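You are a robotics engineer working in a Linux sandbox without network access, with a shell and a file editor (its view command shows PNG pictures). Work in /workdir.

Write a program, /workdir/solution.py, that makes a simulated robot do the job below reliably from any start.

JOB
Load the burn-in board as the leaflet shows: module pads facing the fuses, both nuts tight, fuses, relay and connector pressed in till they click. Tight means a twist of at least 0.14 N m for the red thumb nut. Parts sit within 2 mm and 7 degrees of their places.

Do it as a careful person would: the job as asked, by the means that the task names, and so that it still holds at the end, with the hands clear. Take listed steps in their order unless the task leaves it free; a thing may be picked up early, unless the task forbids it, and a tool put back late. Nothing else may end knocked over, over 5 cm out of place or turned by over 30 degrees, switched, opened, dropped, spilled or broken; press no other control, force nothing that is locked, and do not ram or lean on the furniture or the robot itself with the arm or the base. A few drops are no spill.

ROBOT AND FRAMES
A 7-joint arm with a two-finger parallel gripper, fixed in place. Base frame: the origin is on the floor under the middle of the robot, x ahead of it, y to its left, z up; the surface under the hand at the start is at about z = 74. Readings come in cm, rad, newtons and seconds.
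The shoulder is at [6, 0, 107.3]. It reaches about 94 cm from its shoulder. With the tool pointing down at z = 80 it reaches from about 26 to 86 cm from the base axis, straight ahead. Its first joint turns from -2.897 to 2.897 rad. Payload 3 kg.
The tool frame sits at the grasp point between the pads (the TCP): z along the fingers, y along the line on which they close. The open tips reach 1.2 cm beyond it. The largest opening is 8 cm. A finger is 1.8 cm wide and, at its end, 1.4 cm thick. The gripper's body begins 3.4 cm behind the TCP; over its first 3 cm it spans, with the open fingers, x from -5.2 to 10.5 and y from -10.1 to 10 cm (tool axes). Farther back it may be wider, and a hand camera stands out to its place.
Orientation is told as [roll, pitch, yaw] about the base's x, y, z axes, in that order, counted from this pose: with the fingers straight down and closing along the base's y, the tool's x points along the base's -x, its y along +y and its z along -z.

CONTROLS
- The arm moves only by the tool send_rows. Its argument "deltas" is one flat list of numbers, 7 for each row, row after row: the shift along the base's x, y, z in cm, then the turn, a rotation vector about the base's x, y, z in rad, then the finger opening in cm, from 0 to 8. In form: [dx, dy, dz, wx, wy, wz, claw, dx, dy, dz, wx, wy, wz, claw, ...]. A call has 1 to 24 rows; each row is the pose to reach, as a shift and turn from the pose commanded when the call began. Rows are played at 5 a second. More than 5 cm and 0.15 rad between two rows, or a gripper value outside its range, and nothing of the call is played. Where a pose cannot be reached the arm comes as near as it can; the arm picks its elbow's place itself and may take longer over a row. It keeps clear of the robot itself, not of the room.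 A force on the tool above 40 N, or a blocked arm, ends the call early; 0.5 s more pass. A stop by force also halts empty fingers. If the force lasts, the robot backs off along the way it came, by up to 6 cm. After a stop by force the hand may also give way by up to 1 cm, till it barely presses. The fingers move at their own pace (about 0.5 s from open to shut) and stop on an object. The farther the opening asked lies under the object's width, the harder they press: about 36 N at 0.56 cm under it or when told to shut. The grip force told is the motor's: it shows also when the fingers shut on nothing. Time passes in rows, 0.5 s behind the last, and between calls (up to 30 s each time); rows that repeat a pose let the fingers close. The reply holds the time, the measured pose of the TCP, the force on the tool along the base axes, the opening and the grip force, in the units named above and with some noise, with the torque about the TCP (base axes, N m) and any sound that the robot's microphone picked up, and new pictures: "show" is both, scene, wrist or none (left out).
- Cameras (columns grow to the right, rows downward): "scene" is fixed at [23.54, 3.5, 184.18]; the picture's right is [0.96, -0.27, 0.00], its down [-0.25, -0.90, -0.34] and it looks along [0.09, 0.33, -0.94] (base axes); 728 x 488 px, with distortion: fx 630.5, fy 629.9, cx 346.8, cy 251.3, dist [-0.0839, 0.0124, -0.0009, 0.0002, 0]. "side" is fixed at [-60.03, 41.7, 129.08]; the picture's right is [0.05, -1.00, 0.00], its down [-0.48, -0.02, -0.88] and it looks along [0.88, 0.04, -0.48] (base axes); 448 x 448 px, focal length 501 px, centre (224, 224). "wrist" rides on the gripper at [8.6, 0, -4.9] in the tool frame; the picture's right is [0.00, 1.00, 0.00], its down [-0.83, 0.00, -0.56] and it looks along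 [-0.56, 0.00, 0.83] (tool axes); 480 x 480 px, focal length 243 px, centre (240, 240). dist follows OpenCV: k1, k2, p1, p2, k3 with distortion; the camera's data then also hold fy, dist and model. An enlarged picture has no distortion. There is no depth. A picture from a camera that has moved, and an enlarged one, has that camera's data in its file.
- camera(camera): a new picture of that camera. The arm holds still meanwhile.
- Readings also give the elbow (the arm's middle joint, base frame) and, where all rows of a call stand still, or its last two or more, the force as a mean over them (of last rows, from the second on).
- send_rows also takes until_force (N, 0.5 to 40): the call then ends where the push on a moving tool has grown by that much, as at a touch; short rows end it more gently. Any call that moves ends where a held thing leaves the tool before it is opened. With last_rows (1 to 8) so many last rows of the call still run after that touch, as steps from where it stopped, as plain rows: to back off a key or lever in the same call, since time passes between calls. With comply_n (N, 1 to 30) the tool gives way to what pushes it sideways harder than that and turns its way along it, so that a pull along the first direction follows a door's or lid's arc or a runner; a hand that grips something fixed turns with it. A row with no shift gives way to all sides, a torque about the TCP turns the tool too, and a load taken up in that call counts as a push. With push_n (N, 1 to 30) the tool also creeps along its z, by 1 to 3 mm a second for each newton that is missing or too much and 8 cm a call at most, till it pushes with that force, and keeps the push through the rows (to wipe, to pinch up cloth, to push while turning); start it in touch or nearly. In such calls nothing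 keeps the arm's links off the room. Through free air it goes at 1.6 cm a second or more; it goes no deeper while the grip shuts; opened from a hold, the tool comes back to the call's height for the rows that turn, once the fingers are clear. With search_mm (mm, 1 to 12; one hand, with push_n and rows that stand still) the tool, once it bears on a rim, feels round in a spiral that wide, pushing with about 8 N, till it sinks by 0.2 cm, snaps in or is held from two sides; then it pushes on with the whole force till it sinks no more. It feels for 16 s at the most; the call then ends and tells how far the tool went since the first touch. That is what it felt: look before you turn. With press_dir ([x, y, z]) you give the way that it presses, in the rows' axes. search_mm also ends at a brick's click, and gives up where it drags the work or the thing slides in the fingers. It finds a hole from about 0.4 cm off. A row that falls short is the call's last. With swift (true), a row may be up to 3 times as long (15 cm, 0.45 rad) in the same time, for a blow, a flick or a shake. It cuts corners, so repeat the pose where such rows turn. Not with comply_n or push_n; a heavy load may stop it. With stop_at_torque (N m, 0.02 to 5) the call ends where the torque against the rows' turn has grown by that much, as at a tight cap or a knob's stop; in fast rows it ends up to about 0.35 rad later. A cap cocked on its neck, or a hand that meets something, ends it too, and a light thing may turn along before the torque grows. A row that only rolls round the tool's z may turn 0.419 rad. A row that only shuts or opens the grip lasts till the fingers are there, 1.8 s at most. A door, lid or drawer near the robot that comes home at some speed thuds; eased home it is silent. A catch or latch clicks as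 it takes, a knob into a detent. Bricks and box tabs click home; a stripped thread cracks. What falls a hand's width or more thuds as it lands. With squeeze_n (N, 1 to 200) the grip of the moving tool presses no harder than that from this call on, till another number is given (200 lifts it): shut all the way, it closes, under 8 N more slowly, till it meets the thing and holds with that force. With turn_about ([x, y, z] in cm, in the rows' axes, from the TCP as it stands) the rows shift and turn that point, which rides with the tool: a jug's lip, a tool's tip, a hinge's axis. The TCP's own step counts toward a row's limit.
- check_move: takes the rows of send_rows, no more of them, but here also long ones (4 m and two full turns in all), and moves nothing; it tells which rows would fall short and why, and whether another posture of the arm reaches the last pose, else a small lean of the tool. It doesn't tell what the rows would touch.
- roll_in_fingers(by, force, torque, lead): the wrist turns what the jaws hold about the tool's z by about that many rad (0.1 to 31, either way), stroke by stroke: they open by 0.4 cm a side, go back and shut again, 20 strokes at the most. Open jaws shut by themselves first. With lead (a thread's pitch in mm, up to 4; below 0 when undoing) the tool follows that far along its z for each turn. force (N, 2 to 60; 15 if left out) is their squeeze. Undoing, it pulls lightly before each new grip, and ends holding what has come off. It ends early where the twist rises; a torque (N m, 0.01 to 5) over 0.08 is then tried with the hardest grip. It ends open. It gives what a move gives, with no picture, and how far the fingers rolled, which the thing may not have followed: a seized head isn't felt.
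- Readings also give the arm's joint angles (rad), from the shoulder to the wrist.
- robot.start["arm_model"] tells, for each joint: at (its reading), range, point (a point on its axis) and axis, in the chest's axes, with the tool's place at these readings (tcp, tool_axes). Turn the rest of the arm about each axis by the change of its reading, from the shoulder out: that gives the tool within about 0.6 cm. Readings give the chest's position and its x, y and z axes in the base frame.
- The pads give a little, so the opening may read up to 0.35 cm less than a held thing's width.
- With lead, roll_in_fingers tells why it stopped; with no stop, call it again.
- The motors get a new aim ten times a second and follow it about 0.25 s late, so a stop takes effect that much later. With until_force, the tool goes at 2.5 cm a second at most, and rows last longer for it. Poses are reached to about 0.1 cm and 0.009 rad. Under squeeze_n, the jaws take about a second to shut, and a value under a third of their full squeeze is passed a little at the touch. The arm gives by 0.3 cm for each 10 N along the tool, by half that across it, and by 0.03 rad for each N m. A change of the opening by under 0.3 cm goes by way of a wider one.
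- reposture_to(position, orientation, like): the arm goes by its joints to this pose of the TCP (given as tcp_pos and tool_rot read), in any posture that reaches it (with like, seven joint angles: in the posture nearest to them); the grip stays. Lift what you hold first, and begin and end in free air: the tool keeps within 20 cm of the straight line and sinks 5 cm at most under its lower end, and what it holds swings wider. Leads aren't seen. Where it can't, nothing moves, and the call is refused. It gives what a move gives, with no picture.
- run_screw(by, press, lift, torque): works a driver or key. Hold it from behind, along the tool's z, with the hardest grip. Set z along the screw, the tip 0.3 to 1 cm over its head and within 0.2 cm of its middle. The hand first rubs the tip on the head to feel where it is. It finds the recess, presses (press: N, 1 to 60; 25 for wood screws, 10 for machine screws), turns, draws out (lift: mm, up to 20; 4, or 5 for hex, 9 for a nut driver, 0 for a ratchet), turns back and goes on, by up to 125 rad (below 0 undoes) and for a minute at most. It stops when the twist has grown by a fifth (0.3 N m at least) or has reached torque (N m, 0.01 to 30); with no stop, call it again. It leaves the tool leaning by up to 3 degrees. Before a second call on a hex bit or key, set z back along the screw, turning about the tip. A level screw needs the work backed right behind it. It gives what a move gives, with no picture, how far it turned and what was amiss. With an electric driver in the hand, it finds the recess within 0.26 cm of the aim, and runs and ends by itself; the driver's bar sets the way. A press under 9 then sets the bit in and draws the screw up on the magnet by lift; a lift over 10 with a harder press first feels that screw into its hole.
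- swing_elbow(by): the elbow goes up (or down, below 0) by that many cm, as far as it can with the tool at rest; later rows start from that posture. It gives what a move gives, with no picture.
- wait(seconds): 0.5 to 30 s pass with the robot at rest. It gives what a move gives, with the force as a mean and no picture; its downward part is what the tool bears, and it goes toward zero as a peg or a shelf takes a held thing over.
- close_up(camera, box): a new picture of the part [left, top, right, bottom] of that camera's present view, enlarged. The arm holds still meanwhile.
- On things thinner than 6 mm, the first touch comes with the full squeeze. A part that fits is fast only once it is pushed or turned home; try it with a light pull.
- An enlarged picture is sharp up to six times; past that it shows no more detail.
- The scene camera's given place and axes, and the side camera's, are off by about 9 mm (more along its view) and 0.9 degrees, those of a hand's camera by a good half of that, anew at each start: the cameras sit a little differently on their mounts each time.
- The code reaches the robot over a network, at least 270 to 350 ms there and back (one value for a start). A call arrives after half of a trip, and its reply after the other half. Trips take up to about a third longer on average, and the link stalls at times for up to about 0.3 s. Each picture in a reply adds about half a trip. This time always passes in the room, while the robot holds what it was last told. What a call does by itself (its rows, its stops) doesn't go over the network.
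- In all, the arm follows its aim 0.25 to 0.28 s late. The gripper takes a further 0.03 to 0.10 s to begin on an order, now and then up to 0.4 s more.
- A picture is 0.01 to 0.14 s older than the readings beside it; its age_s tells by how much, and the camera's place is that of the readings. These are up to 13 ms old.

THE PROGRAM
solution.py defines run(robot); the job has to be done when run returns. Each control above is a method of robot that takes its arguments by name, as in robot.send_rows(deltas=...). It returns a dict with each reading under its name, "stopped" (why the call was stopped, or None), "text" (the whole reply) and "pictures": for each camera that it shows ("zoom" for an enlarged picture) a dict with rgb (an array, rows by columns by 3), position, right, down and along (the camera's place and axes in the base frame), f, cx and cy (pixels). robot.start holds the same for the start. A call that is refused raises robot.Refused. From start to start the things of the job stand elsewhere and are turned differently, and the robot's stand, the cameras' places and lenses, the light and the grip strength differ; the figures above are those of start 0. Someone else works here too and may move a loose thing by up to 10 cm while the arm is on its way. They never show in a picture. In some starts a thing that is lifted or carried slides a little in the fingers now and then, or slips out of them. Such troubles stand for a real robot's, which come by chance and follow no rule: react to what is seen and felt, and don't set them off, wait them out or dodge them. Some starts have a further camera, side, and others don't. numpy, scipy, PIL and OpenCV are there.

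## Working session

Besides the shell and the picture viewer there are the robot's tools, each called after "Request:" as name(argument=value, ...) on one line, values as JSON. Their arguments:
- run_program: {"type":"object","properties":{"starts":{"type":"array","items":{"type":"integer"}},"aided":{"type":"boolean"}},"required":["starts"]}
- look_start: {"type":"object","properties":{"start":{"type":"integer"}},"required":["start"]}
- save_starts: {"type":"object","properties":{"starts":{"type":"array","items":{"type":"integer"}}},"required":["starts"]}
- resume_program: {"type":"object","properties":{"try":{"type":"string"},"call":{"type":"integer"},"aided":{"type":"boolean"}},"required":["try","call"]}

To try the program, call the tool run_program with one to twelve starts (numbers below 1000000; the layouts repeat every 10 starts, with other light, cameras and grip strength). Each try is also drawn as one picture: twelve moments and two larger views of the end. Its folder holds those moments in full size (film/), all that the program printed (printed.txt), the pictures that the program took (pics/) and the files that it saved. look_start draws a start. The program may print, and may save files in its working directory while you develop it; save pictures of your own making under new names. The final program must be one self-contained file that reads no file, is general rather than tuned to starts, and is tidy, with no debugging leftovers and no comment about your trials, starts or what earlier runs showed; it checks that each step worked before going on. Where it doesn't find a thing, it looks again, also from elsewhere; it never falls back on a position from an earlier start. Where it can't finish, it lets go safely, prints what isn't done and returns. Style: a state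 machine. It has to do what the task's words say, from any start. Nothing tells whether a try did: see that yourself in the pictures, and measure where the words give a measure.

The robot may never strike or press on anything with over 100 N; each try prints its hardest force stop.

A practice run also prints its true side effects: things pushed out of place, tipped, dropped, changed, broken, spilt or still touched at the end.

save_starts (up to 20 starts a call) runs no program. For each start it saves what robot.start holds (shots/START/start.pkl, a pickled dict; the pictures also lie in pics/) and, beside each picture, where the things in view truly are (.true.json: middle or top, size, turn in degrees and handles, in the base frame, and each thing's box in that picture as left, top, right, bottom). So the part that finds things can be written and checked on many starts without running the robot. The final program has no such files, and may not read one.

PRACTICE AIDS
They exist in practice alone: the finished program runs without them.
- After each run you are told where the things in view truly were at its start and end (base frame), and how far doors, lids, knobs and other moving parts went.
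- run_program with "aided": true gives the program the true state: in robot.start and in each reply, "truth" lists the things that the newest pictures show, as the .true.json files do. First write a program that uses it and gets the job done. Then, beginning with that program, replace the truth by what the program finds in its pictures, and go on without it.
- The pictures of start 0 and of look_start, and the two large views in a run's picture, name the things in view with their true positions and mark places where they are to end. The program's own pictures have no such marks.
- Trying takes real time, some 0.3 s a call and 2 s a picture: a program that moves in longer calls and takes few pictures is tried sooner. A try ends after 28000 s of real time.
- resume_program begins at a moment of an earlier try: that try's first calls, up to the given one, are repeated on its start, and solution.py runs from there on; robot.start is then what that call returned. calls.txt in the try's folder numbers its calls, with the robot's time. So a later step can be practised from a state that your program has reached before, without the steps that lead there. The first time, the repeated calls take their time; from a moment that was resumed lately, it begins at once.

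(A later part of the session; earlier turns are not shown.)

```bash
cd /workdir; cat src/30_vision*
```

```text
# -------------------------------------------------------------------------------------- vision

# Hue, its half width (both in degrees) and the least saturation of each paint.
PAINTS = {"red": (2, 15, 0.29), "orange": (27, 12, 0.32), "yellow": (50, 13, 0.39), "green": (132, 32, 0.18),
          "blue": (219, 18, 0.35), "purple": (278, 28, 0.17)}
ALIKE = {"black": ("dark", "dark green"), "dark": ("black", "dark green"), "dark green": ("green", "black", "dark"),
         "white": ("metal",), "metal": ("white",)}


class Colours:
    """Tells how well pixels match a named colour, from 0 to 1."""

    def __init__(self, rgb):
        red, green, blue = np.moveaxis(np.asarray(rgb, np.float32), -1, 0)
        self.value = np.maximum(np.maximum(red, green), blue)
        self.warmth = red - (green + blue) / 2
        self.chroma, self.hue = cv2.cartToPolar(self.warmth, (green - blue) * np.float32(0.866), angleInDegrees=True)
        self.saturation = self.chroma / (self.value + 10)

    def like(self, colour):
        if colour in PAINTS:
            hue, width, least = PAINTS[colour]
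            off = np.abs(np.abs(self.hue - (hue + 180) % 360) - 180)
            return ramp(off, width + 3, width - 3) * ramp(self.saturation, least - 0.07, least + 0.07)
        if colour == "black":
            shaded_table = ramp(self.warmth / (self.value + 10), -0.05, -0.11)
            return ramp(self.value, 112, 48) * ramp(self.chroma, 30, 18) * (1 - 0.55 * shaded_table)
        if colour == "dark":
            return ramp(self.value, 125, 70) * ramp(self.chroma, 30, 18)
        if colour == "dark green":
            return np.maximum(self.like("green"), ramp(self.value, 85, 55) * ramp(self.chroma, 30, 18))
        if colour in ("white", "metal"):
            return ramp(self.value, 70, 200) * ramp(self.saturation, 0.3, 0.2) * ramp(self.warmth, -14, -2)
        if colour == "cream":
            return ramp(self.value, 70, 130) * ramp(self.warmth, -5, 12)
        return np.zeros(self.value.shape, np.float32)


class View:
    """A picture and the camera that took it; `mount` corrects the place that was told."""

    def __init__(self, picture, mount=None, gain=1.0):
        axes = np.array([picture["right"], picture["down"], picture["along"]]).T
        self.told = Pose(picture["position"], Rotation.from_matrix(axes).as_matrix())
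        self.pose = self.told @ (mount or Pose())
        self.focal = np.array([picture["f"], picture.get("fy", picture["f"])])
        self.centre = np.array([picture["cx"], picture["cy"]]) - 0.5
        self.bend = np.array(picture.get("dist", (0, 0)))[:2]
        self.rgb = (picture["rgb"] * gain).astype(np.float32)
        self.size = np.array(self.rgb.shape[1::-1])
        self.wide = self.focal[0] < 0.6 * self.size[0]
        self.tool, self.blockers = None, []

    def project(self, points, pose=None):
        local = (pose or self.pose).inv @ points
        flat = local[..., :2] / np.maximum(local[..., 2:], 1e-3)
        if self.bend.any():
            square = np.minimum((flat ** 2).sum(-1, keepdims=True), 1.0)
            flat = flat * (1 + self.bend[0] * square + self.bend[1] * square ** 2)
        return flat * self.focal + self.centre

    def rays(self, pixels):
        flat = (np.atleast_2d(pixels) - self.centre) / self.focal
        return unit(np.c_[flat, np.ones(len(flat))] @ self.pose.rot.T)

    def at_height(self, pixel, z):
        ray = self.rays(pixel)[0]
        return self.pose.pos + ray * (z - self.pose.pos[2]) / min(ray[2], -1e-3)

    def scale(self, point):
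        """Pixels per cm at a point."""
        return self.focal[0] / max((self.pose.inv @ point)[2], 1.0)

    def shows(self, pixels, margin=0):
        return ((pixels >= margin) & (pixels <= self.size - 1 - margin)).all(-1)

    def sample(self, pixels):
        return cv2.remap(self.rgb, pixels.astype(np.float32), None, cv2.INTER_LINEAR,
                         borderMode=cv2.BORDER_REPLICATE)

    def cast(self, things, pixels):
        """The distance and colour of what each pixel should show of the (shape, pose) things."""
        rays = self.rays(pixels)
        nearest, colours = np.full(len(rays), np.inf), np.full(len(rays), "", object)
        for shape, pose in things:
            distance, colour = shape.cast(pose.inv @ self.pose.pos, rays @ pose.rot)
            first = distance < nearest
            nearest[first], colours[first] = distance[first], colour[first]
        return nearest, colours


Outline = namedtuple("Outline", "edges fractions points normals offsets weights expected")


def find_outline(view, shape, pose, reach, others=()):
    """Pair points on the shape's visible outline with the colour edges within reach (cm) of them."""
    scale = view.scale(pose @ shape.middle)
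    spacing = max(4 / scale, shape.radius / 40)
    edges, fractions = shape.contour(pose.inv @ view.pose.pos, spacing)
    points = shape.on_edges(edges, fractions)
    pixels = view.project(pose @ points)
    seen = view.shows(pixels, 6)
    edges, fractions, points, pixels = edges[seen], fractions[seen], points[seen], pixels[seen]
    tangents = unit(view.project(pose @ shape.on_edges(edges, fractions + 0.01)) - pixels)
    normals = np.c_[-tangents[:, 1], tangents[:, 0]]

    distance = np.linalg.norm(pose @ points - view.pose.pos, axis=1)
    blockers = [*others, *view.blockers]
    things = [(shape, pose), *blockers]
    near_a, side_a = view.cast(things, pixels - 1.5 * normals)
    near_b, side_b = view.cast(things, pixels + 1.5 * normals)
    seen = (side_a != side_b) & (np.maximum(near_a, near_b) > distance - 0.15)
    for side in (-4, 0, 4):
        seen &= view.cast(blockers, pixels + side * normals)[0] > distance - 0.05
    edges, fractions, points, pixels, normals, side_a, side_b = (
        values[seen] for values in (edges, fractions, points, pixels, normals, side_a, side_b))
    if not seen.any():
        return Outline(edges, fractions, points, normals, np.zeros(0), np.zeros(0), 0)

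    span, depth = int(np.ceil(max(reach * scale, 2))), 3
    steps = np.arange(-span - depth, span + depth + 1)
    profile = view.sample(pixels[:, None] + steps[:, None] * normals[:, None])
    colours = Colours(profile)
    match = np.zeros(profile.shape[:2], np.float32)
    for colour in {*side_a, *side_b}:
        sign = (side_a == colour).astype(np.float32) - (side_b == colour)
        match += sign[:, None] * colours.like(colour)
    drop = cv2.filter2D(match, -1, np.float32([[1] * depth + [0] + [-1] * depth]) / depth)
    slope = np.linalg.norm(np.gradient(profile, axis=1), axis=2)
    shiny = (side_a == "metal") | (side_b == "metal")
    drop[shiny] = np.maximum(drop[shiny], np.minimum(slope[shiny] / 40, 0.5))
    merit = np.minimum(drop, 1) * np.minimum(slope / 25, 1) ** 0.5 * (1 - 0.3 * (steps / (span + depth)) ** 2)
    best = merit[:, depth:-depth].argmax(1) + depth
    rows = np.arange(len(best))
    window = best[:, None] + np.arange(-2, 3)
    mass = slope[rows[:, None], window] ** 2 + 1e-6
    shift = (mass * steps[window]).sum(1) / mass.sum(1)
    offsets = (pixels * normals).sum(1) + shift
    weights = ramp(merit[rows, best], 0.08, 0.4)
    return Outline(edges, fractions, points, normals, offsets, weights, len(points))


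def misfit(view, outline, pose, camera=None):
    """The signed distances, in cm at the thing, between a posed outline and its edges."""
    pixels = view.project(pose @ outline.points, camera)
    return ((pixels * outline.normals).sum(1) - outline.offsets) / view.scale(pose.pos)


def solve(residuals, weights, softness, home, springs):
    """A few robust Gauss-Newton steps on unknowns that start at zero and are drawn to `home` by springs."""
    x = np.zeros(len(home))
    for _ in range(3):
        now = residuals(x)
        slopes = np.array([residuals(x + step) - now for step in np.eye(len(x)) * 1e-4]).T / 1e-4
        weighted = slopes.T * (weights / (1 + (now / softness) ** 2))
        x = x - np.linalg.solve(weighted @ slopes + np.diag(springs + 1e-2), weighted @ now + springs * (x - home))
    return x


FREE = np.eye(6)
LEVEL = FREE[[0, 1, 2, 5]]
SLIDING = FREE[[0, 1, 5]]
ROCKING = FREE[[0, 1, 3, 4, 5]]
OUTLINE_ERROR = 0.008  # how well a whole outline is placed, in the mean


def fit(views, shape, pose, freedom=FREE, reaches=(0.3, 0.2, 0.12, 0.07, 0.05), others=(), spread=np.inf):
    """Refine a pose along the given freedoms; also gives the share of the outline that agrees.

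    `spread` tells how far off the pose is likely to be along each; it settles what the views leave open.
    """
    share, home = 0.0, np.zeros(len(freedom))
    springs = (OUTLINE_ERROR / (home + spread)) ** 2
    for reach in reaches:
        outlines = [find_outline(view, shape, pose, reach, others) for view in views]
        weights = np.concatenate([outline.weights for outline in outlines])
        if weights.sum() < 8:
            return pose, 0.0

        spin = np.r_[0, 0, 0, pose.rot[:, 2]] * shape.round
        moves = freedom - np.outer(freedom @ spin, spin)

        def residuals(x, start=pose, moves=moves, outlines=outlines):
            moved = start.nudged(x @ moves)
            return np.concatenate([misfit(view, line, moved) for view, line in zip(views, outlines)])

        x = solve(residuals, weights, reach / 3, home, springs * weights.sum())
        slack = max(0.035, 1.2 / min(view.scale(pose.pos) for view in views))
        share = float(np.mean((np.abs(residuals(x)) < slack) & (weights > 0.2)))
        pose, home = pose.nudged(x @ moves), home - x
    return pose, share


def fit_from_many(views, shape, starts, others):
    """The best free (pose, share) from some starts; while that is poor, the better fits are jolted and tried again."""
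    def refined(start):
        return fit(views, shape, start, FREE, (0.6, 0.4, 0.25, 0.15, 0.1), others)

    def share(result):
        return result[1]

    fits = sorted(map(refined, starts), key=share, reverse=True)
    for number, jolt in enumerate(np.random.default_rng(0).normal(size=(24, 6))):
        if fits[0][1] > 0.65:
            break
        rank = number % min(3, len(fits))
        pose = fits[rank][0]
        pose = pose.swung(turn(jolt[3:] * 0.4 / shape.radius), pose @ shape.middle).shifted(jolt[:3] * 0.25)
        fits[rank] = max(fits[rank], refined(pose), key=share)
        fits.sort(key=share, reverse=True)
    return fits[0]


class Plan:
    """A picture redrawn as seen from above on a level plane, `half` cm to each side of a point.

    The colours that the `known` things account for are left out of its maps; without `labels`,
    those of the trays' labels are kept, since a part may stand on one.
    """

    def __init__(self, view, middle, half, density, known=(), labels=True):
        self.eye, self.middle, self.density = view.pose.pos, np.asarray(middle, float), density
        self.radius = int(half * density)
        steps = np.arange(-self.radius, self.radius + 1) / density
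        self.points = self.middle + np.stack([*np.meshgrid(steps, steps), np.zeros((len(steps),) * 2)], -1)
        pixels = view.project(self.points)
        self.seen = view.shows(pixels)
        self.colours = Colours(view.sample(pixels))
        self.taken = [(None if shape is LEAFLET else piece.colour, hull) for shape, pose in known
                      if np.linalg.norm((pose @ shape.middle - self.middle)[:2]) < 1.5 * half + shape.radius + 4
                      for piece, hull in zip(shape.pieces, self.hulls(shape, pose, self.radius))
                      if labels or piece is not LABEL]
        self.taken += [(None, hull) for thing in view.blockers for hull in self.hulls(*thing, self.radius)]

    def map(self, colour):
        taken = np.zeros(self.seen.shape, np.uint8)
        for own, hull in self.taken:
            if own in (None, colour, *ALIKE.get(colour, ())):
                cv2.fillConvexPoly(taken, hull, 1, shift=3)
        taken = cv2.dilate(taken, np.ones((2 * round(0.12 * self.density) + 1,) * 2, np.uint8))
        return self.colours.like(colour) * (self.seen & (taken == 0))

    def hulls(self, shape, pose, radius):
        """The outlines of a thing's pieces, in eighths of a cell, where the middle is at `radius`."""
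        rays = pose @ shape.points - self.eye
        flat = self.eye + rays * (self.middle[2] - self.eye[2]) / np.minimum(rays[:, 2:], -1e-2)
        cells = np.round(((flat - self.middle)[:, :2] * self.density + radius) * 8).astype(np.int32)
        return [cv2.convexHull(corners) for corners in np.split(cells, shape.splits)]

    def paint(self, shape, pose, radius):
        """The colour numbers (from 1) that a thing shows within `radius` cells of the middle."""
        labels = np.zeros((2 * radius + 1,) * 2, np.uint8)
        from_below = (pose.inv @ self.eye)[2] < shape.middle[2]
        hulls = list(zip(shape.pieces, self.hulls(shape, pose, radius)))
        for piece, hull in sorted(hulls, key=lambda item: item[0].low, reverse=bool(from_below)):
            cv2.fillConvexPoly(labels, hull, shape.colours.index(piece.colour) + 1 if piece.colour else 0, shift=3)
        return labels


def search(view, shape, guesses, slack, known=()):
    """Slide each guessed pose by up to `slack` cm till its colours match; (score, pose), best first."""
    middle = guesses[0] @ shape.middle
    density = float(np.clip(24 / shape.radius, 3, 14))
    slant = np.linalg.norm(middle - view.pose.pos) / (view.pose.pos[2] - middle[2])
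    radius = int((shape.radius * np.clip(slant, 1, 2) * 1.1 + 0.4) * density)
    plan = Plan(view, middle, radius / density + slack, density, known, labels=False)
    size, shifts = cv2.getOptimalDFTSize(2 * plan.radius + 1), 2 * (plan.radius - radius) + 1

    def spectrum(image):
        return cv2.dft(cv2.copyMakeBorder(image.astype(np.float32), 0, size - len(image), 0, size - len(image), 0))

    maps = [spectrum(plan.map(colour)) for colour in shape.colours]
    margin = np.ones((2 * max(2, round(0.22 * density)) + 1,) * 2, np.uint8)
    found = []
    for guess in guesses:
        labels = plan.paint(shape, guess, radius)
        total, weights = np.zeros((size, size), np.float32), 1e-6
        for number, seen in enumerate(maps, 1):
            inside = (labels == number).astype(np.uint8)
            count = cv2.countNonZero(inside)
            if count >= 8:
                around = cv2.dilate(inside, margin) - inside
                template = (inside / count - around / max(cv2.countNonZero(around), 1)) * count ** 0.5
                total += cv2.mulSpectrums(seen, spectrum(template), 0, conjB=True)
                weights += count ** 0.5
        scores = cv2.idft(total, flags=cv2.DFT_REAL_OUTPUT | cv2.DFT_SCALE)[:shifts, :shifts] / weights
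        _, score, _, cell = cv2.minMaxLoc(scores)
        found.append((score, guess.shifted(np.r_[(np.array(cell) + radius - plan.radius) / density, 0])))
    return sorted(found, key=lambda item: -item[0])


Patch = namedtuple("Patch", "middle area size yaw")


def blobs(plan, colour):
    """The patches of a colour, largest first."""
    mask = (cv2.GaussianBlur(plan.map(colour), None, 0.15 * plan.density) > 0.4).astype(np.uint8)
    thin = 2 * round(0.2 * plan.density) + 1
    mask = cv2.morphologyEx(mask, cv2.MORPH_OPEN, cv2.getStructuringElement(cv2.MORPH_ELLIPSE, (thin, thin)))
    patches = []
    for contour in cv2.findContours(mask, cv2.RETR_EXTERNAL, cv2.CHAIN_APPROX_SIMPLE)[0]:
        middle, size, angle = cv2.minAreaRect(contour)
        patches.append(Patch(plan.middle + np.r_[(np.array(middle) - plan.radius) / plan.density, 0],
                             cv2.contourArea(contour) / plan.density ** 2, np.array(size) / plan.density, angle * DEG))
    return sorted(patches, key=lambda patch: -patch.area)


def spot_board(view):
    """The best (score, pose) for the board in a wide picture."""
    below = np.r_[np.clip(view.at_height(view.centre, TABLE_GUESS)[:2], -60, 60), TABLE_GUESS + BOARD_HEIGHT]
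    best = (0.0, None)
    for patch in [patch for patch in blobs(Plan(view, below, 90, 3), "green") if 60 < patch.area < 700][:2]:
        guesses = [flat_pose(*patch.middle, yaw) for yaw in np.arange(0, 360, 5) * DEG]
        best = max(best, search(view, BOARD, guesses, 6)[0], key=lambda item: item[0])
    return best


def calibrate(views, board):
    """The hand camera's mounting error and the board's pose, from several views of the board."""
    outlines, used = [], []
    for view in views:
        guesses = [board.nudged(np.r_[0, 0, 0, 0, 0, yaw]) for yaw in np.arange(-4, 5, 2) * DEG]
        pose, _ = fit([view], BOARD, search(view, BOARD, guesses, 2.5)[0][1], LEVEL, (0.6, 0.4, 0.25))
        pose, share = fit([view], BOARD, pose, FREE, (0.25, 0.15, 0.1))
        if share > 0.5:
            outlines.append(find_outline(view, BOARD, pose, 0.1))
            used.append(view)
    if len(used) < len(views) - 1:
        return None

    def residuals(x):
        pose = board.nudged(x[6:] @ LEVEL)
        misfits = [misfit(view, line, pose, view.told @ Pose().nudged(x[:6])) * line.weights
                   for view, line in zip(used, outlines)]
        return np.concatenate([*misfits, [0.5 * (pose.pos[2] - BOARD_HEIGHT - TABLE_GUESS)]])

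    result = least_squares(residuals, np.zeros(10), loss="soft_l1", f_scale=0.03)
    if np.median(np.abs(result.fun)) > 0.04:
        return None
    return Pose().nudged(result.x[:6]), board.nudged(result.x[6:] @ LEVEL)
```

```bash
cd /workdir; cat src/20_models*
```

```text
# -------------------------------------------------------------------------------------- models
# The board's frame lies in the middle of its top: x to the right, y away from the fuses.
# A part's frame lies in the middle of its foot, turned as the leaflet shows it on the board.

TABLE_GUESS = 74.0
BOARD_HEIGHT = 1.42
TABLE_FRONT = -22.5  # the y beyond which the table has ended
SOCKETS = [(x, y) for y in (5.4, 0.2) for x in (-6.6, -0.4, 5.8)]
STUD_ROW = 2.8
STUDS = [(-10.8, STUD_ROW), (10.8, STUD_ROW)]
FUSE_HOLDERS = {"purple": -9.8, "orange": -5.8, "red": -1.8}
RELAY_HOLDER, LOOP_HOLDER, HOLDER_ROW = 3.6, 9.2, -5.6
PLATE_FOOT, PLATE_TOP, STUD_TOP = 3.77, 4.27, 5.48
LENS = 0.35  # how far a module's lens sits off its middle
TIP, PAD = 1.2, 1.8  # from the TCP to the finger tips, and the side of a finger's square pad
LIGHT_PINCH, SOFT_GRIP, FULL_SQUEEZE = 3, 8, 200

BOARD = Shape(
    box("", 0, 0, 26.8, 17.2, -BOARD_HEIGHT, -0.25),
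    box("green", 0, 0, 26.18, 16.57, -0.25, 0),
    *[box("cream", x, y, 4.1, 2.92, 0, 0.69) for x, y in SOCKETS],
    *[box("black", x, HOLDER_ROW, 2.2, 0.88, 0, 0.87) for x in FUSE_HOLDERS.values()],
    box("black", RELAY_HOLDER, HOLDER_ROW, 2.65, 2.06, 0, 0.8),
    box("green", LOOP_HOLDER, HOLDER_ROW, 3.0, 1.28, 0, 0.9),
    *[rod("", x, y, 1.1, 0, 0.5) for x, y in STUDS],
    *[rod("", x, y, 0.6, 0.5, STUD_TOP) for x, y in STUDS])


def frame(colour, x, y, size_x, size_y, wall, low, high):
    """Four walls round a rectangle of the given outer size."""
    return [*(box(colour, x + side * (size_x - wall) / 2, y, wall, size_y, low, high) for side in (-1, 1)),
            *(box(colour, x, y + side * (size_y - wall) / 2, size_x, wall, low, high) for side in (-1, 1))]


def tray(size_x, *fittings):
    return Shape(box("", 0, 0, size_x, 26, 0, 0.5), *frame("", 0, 0, size_x, 26, 0.4, 0.5, 1.0), LABEL, *fittings)


LABEL = box("yellow", 0, -11.9, 6.2, 1.0, 0.5, 0.51)
LEFT_TRAY = tray(
    19.6,
    *[wall for x in (-5.8, 0, 5.8) for y in (4.0, 9.2) for wall in frame("black", x, y, 4, 2.8, 0.18, 0.5, 0.78)],
    *[rod("black", x, y, 0.96, 0.5, 1.0) for x in (-5.8, 0, 5.8) for y in (-2.2, -7.6)])
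RIGHT_TRAY = tray(
    26.2,
    *[box("black", x, -2.2, 2.14, 0.82, 0.5, 1.33) for x in (-9.2, -4.2, 0.8)],
    box("black", 7.2, -2.2, 2.5, 1.9, 0.5, 1.37), box("black", 7.2, -8, 3.1, 1.4, 0.5, 1.38),
    *[rod("black", x, -8, 0.48, 0.5, 1.0) for x in (-8, -1.6)],
    *[box("black", x, 7.7, 0.78, 6.55, 0.5, 1.4) for x in (-7, 7)])
LEAFLET = Shape(box("cream", 0, 15, 42, 30, -0.3, 0))
LEAFLET_FOOT = Shape(box("cream", 0, 1.5, 42, 3, -0.3, 0))

# What stands round the board, the piece of it to look for, and about where to begin looking.
FIXTURES = [(LEFT_TRAY, LEFT_TRAY, Pose((-25.5, -1.5, -BOARD_HEIGHT))),
            (RIGHT_TRAY, RIGHT_TRAY, Pose((29, -1.5, -BOARD_HEIGHT))),
            (LEAFLET, LEAFLET_FOOT, Pose((2, 17, 0.55 - BOARD_HEIGHT), turn(EX * 60.3 * DEG)))]


class Hold:
    """A block of a part that the pads can bear on, closing along one of its axes, at some cost.

    With `axes` of its own it is a mere strip: down the side of a cylinder, or from corner to corner.
    `give` is how far the fingers may close beyond its width, `lift` how far over its centre the pads go.
    A corner or a blade gets a soft `squeeze`, since it would dig into the pads.
    """

    def __init__(self, axis, centre, size, cost=0.0, axes=None, give=0.45, lift=0.0, squeeze=FULL_SQUEEZE):
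        self.strip = axes is not None
        axes = axes.T if self.strip else np.eye(3)
        self.axis, self.across, self.centre, self.width = axes[axis], axes[axis - 1], centre, size[axis]
        self.cost, self.give, self.aim, self.squeeze = cost, give, centre + EZ * lift, squeeze
        steps = [[0] if index == axis else np.linspace(-0.46, 0.46, 12) for index in range(3)]
        self.face = centre + np.stack(np.meshgrid(*steps), -1).reshape(-1, 3) * size @ axes
        self.area = np.prod(size) / self.width

    def cover(self, tool):
        """The share of its face that lies between the pads, for a tool pose in the part's frame."""
        local = tool.inv @ self.face
        return np.mean((np.abs(local[:, 0]) < PAD / 2) & (np.abs(local[:, 2] - TIP + PAD / 2) < PAD / 2))


class Kind:
    """A kind of part: how it looks, how it can lie and how it can be held.

    `cues` are the colours that give it away, `downs` its directions that can point down when it
    rests (the usual one first), `symmetry` how often in a turn it looks the same, `max_lean` the
    most that the hand may lean when it sets the part in, `contrast` how well it usually stands out,
    `clearance` the room to leave under the finger tips, `sway` how far it may lean when it is let go.
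    `spare_holds` serve only to bring it to a better place.  A `reversible` part may go in either way up.
    """

    def __init__(self, name, count, shape, cues, downs, holds, symmetry,
                 max_lean=20, contrast=0.8, clearance=0.2, sway=20, spare_holds=(), reversible=False):
        self.name, self.count, self.shape, self.cues = name, count, shape, cues
        self.holds, self.spare_holds = tuple(holds), tuple(spare_holds)
        self.max_lean, self.contrast, self.clearance, self.sway = max_lean * DEG, contrast, clearance, sway * DEG
        self.round = shape.round
        self.spins = [Pose(rot=turn(EZ * 2 * np.pi * step / symmetry)) for step in range(symmetry)]
        self.flip = Pose(2 * shape.middle, turn(EX * np.pi))
        self.symmetries = self.spins + [spin @ self.flip for spin in self.spins if reversible]
        self.points = shape.surface(0.5)
        self.rests = [align(np.array(down, float), -EZ) if down[2] < 1 else self.flip.rot for down in downs]

    def resting(self, rot, point):
        """The pose, turned as rot, that rests on a point with its middle over it."""
        middle = rot @ self.shape.middle
        return Pose(point - np.r_[middle[:2], (self.shape.points @ rot[2]).min()], rot)

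    def swayed(self, pose, rot):
        """A resting pose tipped over by a rotation, so that it still touches the same surface."""
        point = np.r_[(pose @ self.shape.middle)[:2], (pose @ self.shape.points)[:, 2].min()]
        return self.resting(rot @ pose.rot, point)

    def yaws(self, rest, step):
        """The yaws that make a difference to the part in a rest."""
        upright = abs(rest[2, 2]) > 0.99
        span = 2 * np.pi / len(self.spins) if upright else np.pi if self.round else 2 * np.pi
        return [0.0] if upright and self.round else np.arange(0, span - 0.01, step)

    def squared(self, pose, along, up=EZ):
        """A round part's pose with its z toward `up` and its x level, and `along` if the part stands on end."""
        if not self.round:
            return pose
        axis = pose.rot[:, 2] * np.copysign(1, pose.rot[:, 2] @ up)
        level = unit(np.cross(EZ, axis) if abs(axis[2]) < 0.98 else along - axis * (axis @ along))
        rot = np.c_[level, np.cross(axis, level), axis]
        return Pose(pose @ self.shape.middle - rot @ self.shape.middle, rot)

    def rough_holds(self, pose):
        """Level holds from corner to corner: good enough to lift the part out of a tight spot."""
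        holds, points = [], self.shape.surface(0.15)
        for yaw in np.arange(0, 180, 15) * DEG:
            axes = pose.rot.T @ turn(EZ * yaw)
            local = points @ axes
            ends = [local[side * local[:, 0] > (side * local[:, 0]).max() - 0.1] for side in (-1, 1)]
            askew = np.abs(ends[1].mean(0) - ends[0].mean(0))[1:]
            if askew.max() < 1.1:
                lower = min((end[:, 2] for end in ends), key=np.mean)
                centre = axes @ np.r_[(ends[0].mean(0) + ends[1].mean(0))[:2] / 2, lower.mean()]
                size = np.array([np.ptp(local[:, 0]), askew[0] + 0.1, np.ptp(lower) + 0.05])
                holds.append(Hold(0, centre, size, 2.3 + askew.sum(), axes, give=size[0] / 2, squeeze=SOFT_GRIP))
        return tuple(holds)

    def difference(self, a, b):
        """How far two poses lie apart, in cm and rad, for all that can be seen of the part."""
        shift = np.linalg.norm(a @ self.shape.middle - b @ self.shape.middle)
        if self.round:
            return shift, float(np.arccos(min(abs(a.rot[:, 2] @ b.rot[:, 2]), 1)))
        return shift, min(np.linalg.norm((a @ same).step_to(b)[3:]) for same in self.symmetries)


def block(low, high, size_x, size_y, cost_x=0.0, cost_y=0.0):
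    """The holds across a block; a cost of None leaves one out."""
    centre, size = EZ * (low + high) / 2, np.array([size_x, size_y, high - low])
    return [Hold(axis, centre, size, cost) for axis, cost in enumerate((cost_x, cost_y)) if cost is not None]


def barrel(low, high, diameter, x=0.0, step=30, **options):
    """The holds across a cylinder."""
    centre, size = np.array([x, 0, (low + high) / 2]), np.array([diameter, 0.5, high - low])
    return [Hold(0, centre, size, axes=turn(EZ * yaw), **options) for yaw in np.arange(0, 180, step) * DEG]


def end_to_end(length, size_x, size_y, **options):
    """The hold between a part's foot and its top."""
    return Hold(2, EZ * length / 2, np.array([size_x, size_y, length]), 2.0, **options)


ANY_FACE = [-EZ, EY, EX, EZ]


def fuse(colour):
    shape = Shape(box("metal", 0, 0, 1.43, 0.2, 0, 0.64), box(colour, 0, 0, 1.89, 0.46, 0.64, 1.88))
    return Kind(f"{colour} fuse", 1, shape, [colour], [EY, EX, EZ], block(0.64, 1.88, 1.89, 0.46), 2,
                contrast=0.6, clearance=0.06, sway=35, spare_holds=[end_to_end(1.88, 1.43, 0.4, squeeze=SOFT_GRIP)])


MODULE = Kind("module", 6, Shape(
    box("dark green", 0, 0, 3.39, 2.17, 0, 0.29), box("white", 0, 0, 3.26, 2.03, 0.29, 1.15),
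    box("dark green", -1.055, -0.49, 0.97, 0.83, 1.15, 1.19), box("dark", 1.43, 0.29, 0.35, 0.78, 1.15, 1.29),
    rod("dark", LENS, 0, 1.6, 1.15, 1.43), rod("metal", LENS, 0, 1.6, 1.43, 1.65),
    rod("dark", LENS, 0, 1.48, 1.65, 1.71), rod("dark", LENS, 0, 1.0, 1.71, 2.61)),
    ["dark", "dark green"],
    [-EZ, (0, 1, 0.08), (0, -1, 0.08), (1, 0, 0.08), (-1, 0, 0.08), (-0.7, 0, 0.7), (0.88, 0, 0.48)],
    block(0.29, 1.15, 3.26, 2.03, cost_x=0.6), 1, max_lean=30, contrast=0.3, clearance=0.15,
    spare_holds=barrel(1.75, 2.6, 1.0, LENS, 15, cost=3.0, lift=0.85))
HOOD = Kind("hood", 6, Shape(rod("black", 0, 0, 1.5, 0, 1.78)),
            ["black"], [-EZ, EY], barrel(0, 1.78, 1.5), 12,
            contrast=0.64, spare_holds=[end_to_end(1.78, 1.1, 1.1)], reversible=True)
PLATE = Kind("plate", 1, Shape(
    box("blue", 0, 0, 24, 7.8, 0, 0.5), box("black", 0, 0, 8.9, 1.28, 0.5, 2.15),
    *[rod("black", x, y, 0.76, 0.49, 0.501) for x in (-6.2, 0, 6.2) for y in (-2.6, 2.6)],
    *[rod("black", x, 0, 0.68, 0.49, 0.501) for x in (-10.8, 10.8)]),
    ["blue"], [-EZ], block(1.5, 2.15, 8.9, 1.28, cost_x=None), 2, contrast=0.6)
NUT = Kind("nut", 2, Shape(rod("red", 0, 0, 2.21, 0.075, 1.35), rod("red", 0, 0, 2.06, 0, 1.425),
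                           rod("metal", 0, 0, 0.67, -0.001, 1.426)),
           ["red"], [-EZ, EY, EZ], barrel(0, 1.4, 2.2), 12, spare_holds=[end_to_end(1.42, 1.6, 1.6)])
FUSES = {colour: fuse(colour) for colour in FUSE_HOLDERS}
RELAY = Kind("relay", 1, Shape(box("black", 0, 0, 1.55, 1.05, 0, 0.73), box("yellow", 0, 0, 2.54, 1.92, 0.73, 3.19)),
             ["yellow"], ANY_FACE, block(0.73, 3.19, 2.54, 1.92), 2, sway=6)
CONNECTOR = Kind("connector", 1, Shape(box("green", 0, 0, 2.36, 0.63, 0, 0.85),
                                       box("green", 0, 0, 2.96, 1.33, 0.85, 2.6),
                                       *[rod("metal", x, 0, 0.32, 2.6, 2.601) for x in (-1, -0.5, 0, 0.5, 1)]),
                 ["green"], ANY_FACE, block(0.85, 2.6, 2.96, 1.33), 2, sway=3)
KINDS = [PLATE, MODULE, HOOD, NUT, *FUSES.values(), RELAY, CONNECTOR]
COVERED_BOARD = Shape(*BOARD.pieces, *[
    piece._replace(y=piece.y + STUD_ROW, low=piece.low + PLATE_FOOT, high=piece.high + PLATE_FOOT)
    for piece in PLATE.shape.pieces])


# A place on the board: the part's pose there, how far above that it meets the mouth, from which
# height on it has surely gone in, and whether it has to be pressed home.
Slot = namedtuple("Slot", "name kind pose depth entered clicks", defaults=[False])
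# A turn of a nut up to a torque.  The plate rocks on the hoods, so the nuts are drawn up in turns.
Twist = namedtuple("Twist", "name nut torque")
TIGHT = 0.22  # N m, with a margin over the 0.14 that the job asks for
STEPS = [
    *[Slot(f"module {number}", MODULE, Pose((x, y, 0.28)), 0.41, 0.2) for number, (x, y) in enumerate(SOCKETS, 1)],
    *[Slot(f"hood {number}", HOOD, Pose((x + LENS, y, 1.99)), 0.9, 0.3) for number, (x, y) in enumerate(SOCKETS, 1)],
    Slot("plate", PLATE, Pose((0, STUD_ROW, PLATE_FOOT)), STUD_TOP - PLATE_FOOT, 0.4),
    Slot("nut 1", NUT, Pose((*STUDS[0], PLATE_TOP)), STUD_TOP - PLATE_TOP, 0.9), Twist("running nut 1 down", "nut 1", 0),
    Slot("nut 2", NUT, Pose((*STUDS[1], PLATE_TOP)), STUD_TOP - PLATE_TOP, 0.9), Twist("running nut 2 down", "nut 2", 0.1),
    Twist("tightening nut 1", "nut 1", TIGHT), Twist("tightening nut 2", "nut 2", TIGHT),
    *[Slot(f"{colour} fuse", FUSES[colour], Pose((x, HOLDER_ROW, 0.23)), 0.64, 0.45, True)
      for colour, x in FUSE_HOLDERS.items()],
    Slot("relay", RELAY, Pose((RELAY_HOLDER, HOLDER_ROW, 0.07)), 0.73, 0.56, True),
    Slot("connector", CONNECTOR, Pose((LOOP_HOLDER, HOLDER_ROW, 0.05)), 0.85, 0.66, True)]


# A fuse that lies flat is pinched by its top end and swung upright round the plate's front edge.
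# Its pivot, the tool's pose in its frame, and the pivot's way as (y, z) from the lower rim of that edge.
PIVOT = np.array([0, 0, 1.44])
PINCH = Pose((0, 1.03, 1.9), np.c_[EZ, -EX, -EY])
PLATE_EDGE = np.array([-3.15, -1.1, PLATE_FOOT])
SWING = [(-2.2, 1.0), (-2.2, -0.4), (-1.05, -0.4), (-0.95, 0.3), (-0.65, 1.15), (0.1, 1.65), (-1.0, 1.7)]
SWING_SLIP = np.array([0.35, 0, 0.25])  # about how far the pivot slides between the pads meanwhile


def fingers(width):
    """The two fingers, in the tool's frame, at a given opening."""
    return Shape(*[piece for side in (-1, 1) for piece in (
        box("", 0, side * (width / 2 + 0.7), PAD, 1.4, TIP - PAD, TIP),
        box("", 0, side * (width / 2 + 1.4), 2.0, 1.2, -1.6, -0.6),
        box("", 0, side * (width / 2 + 2.0), 2.2, 1.5, -3.4, -1.6))])
```

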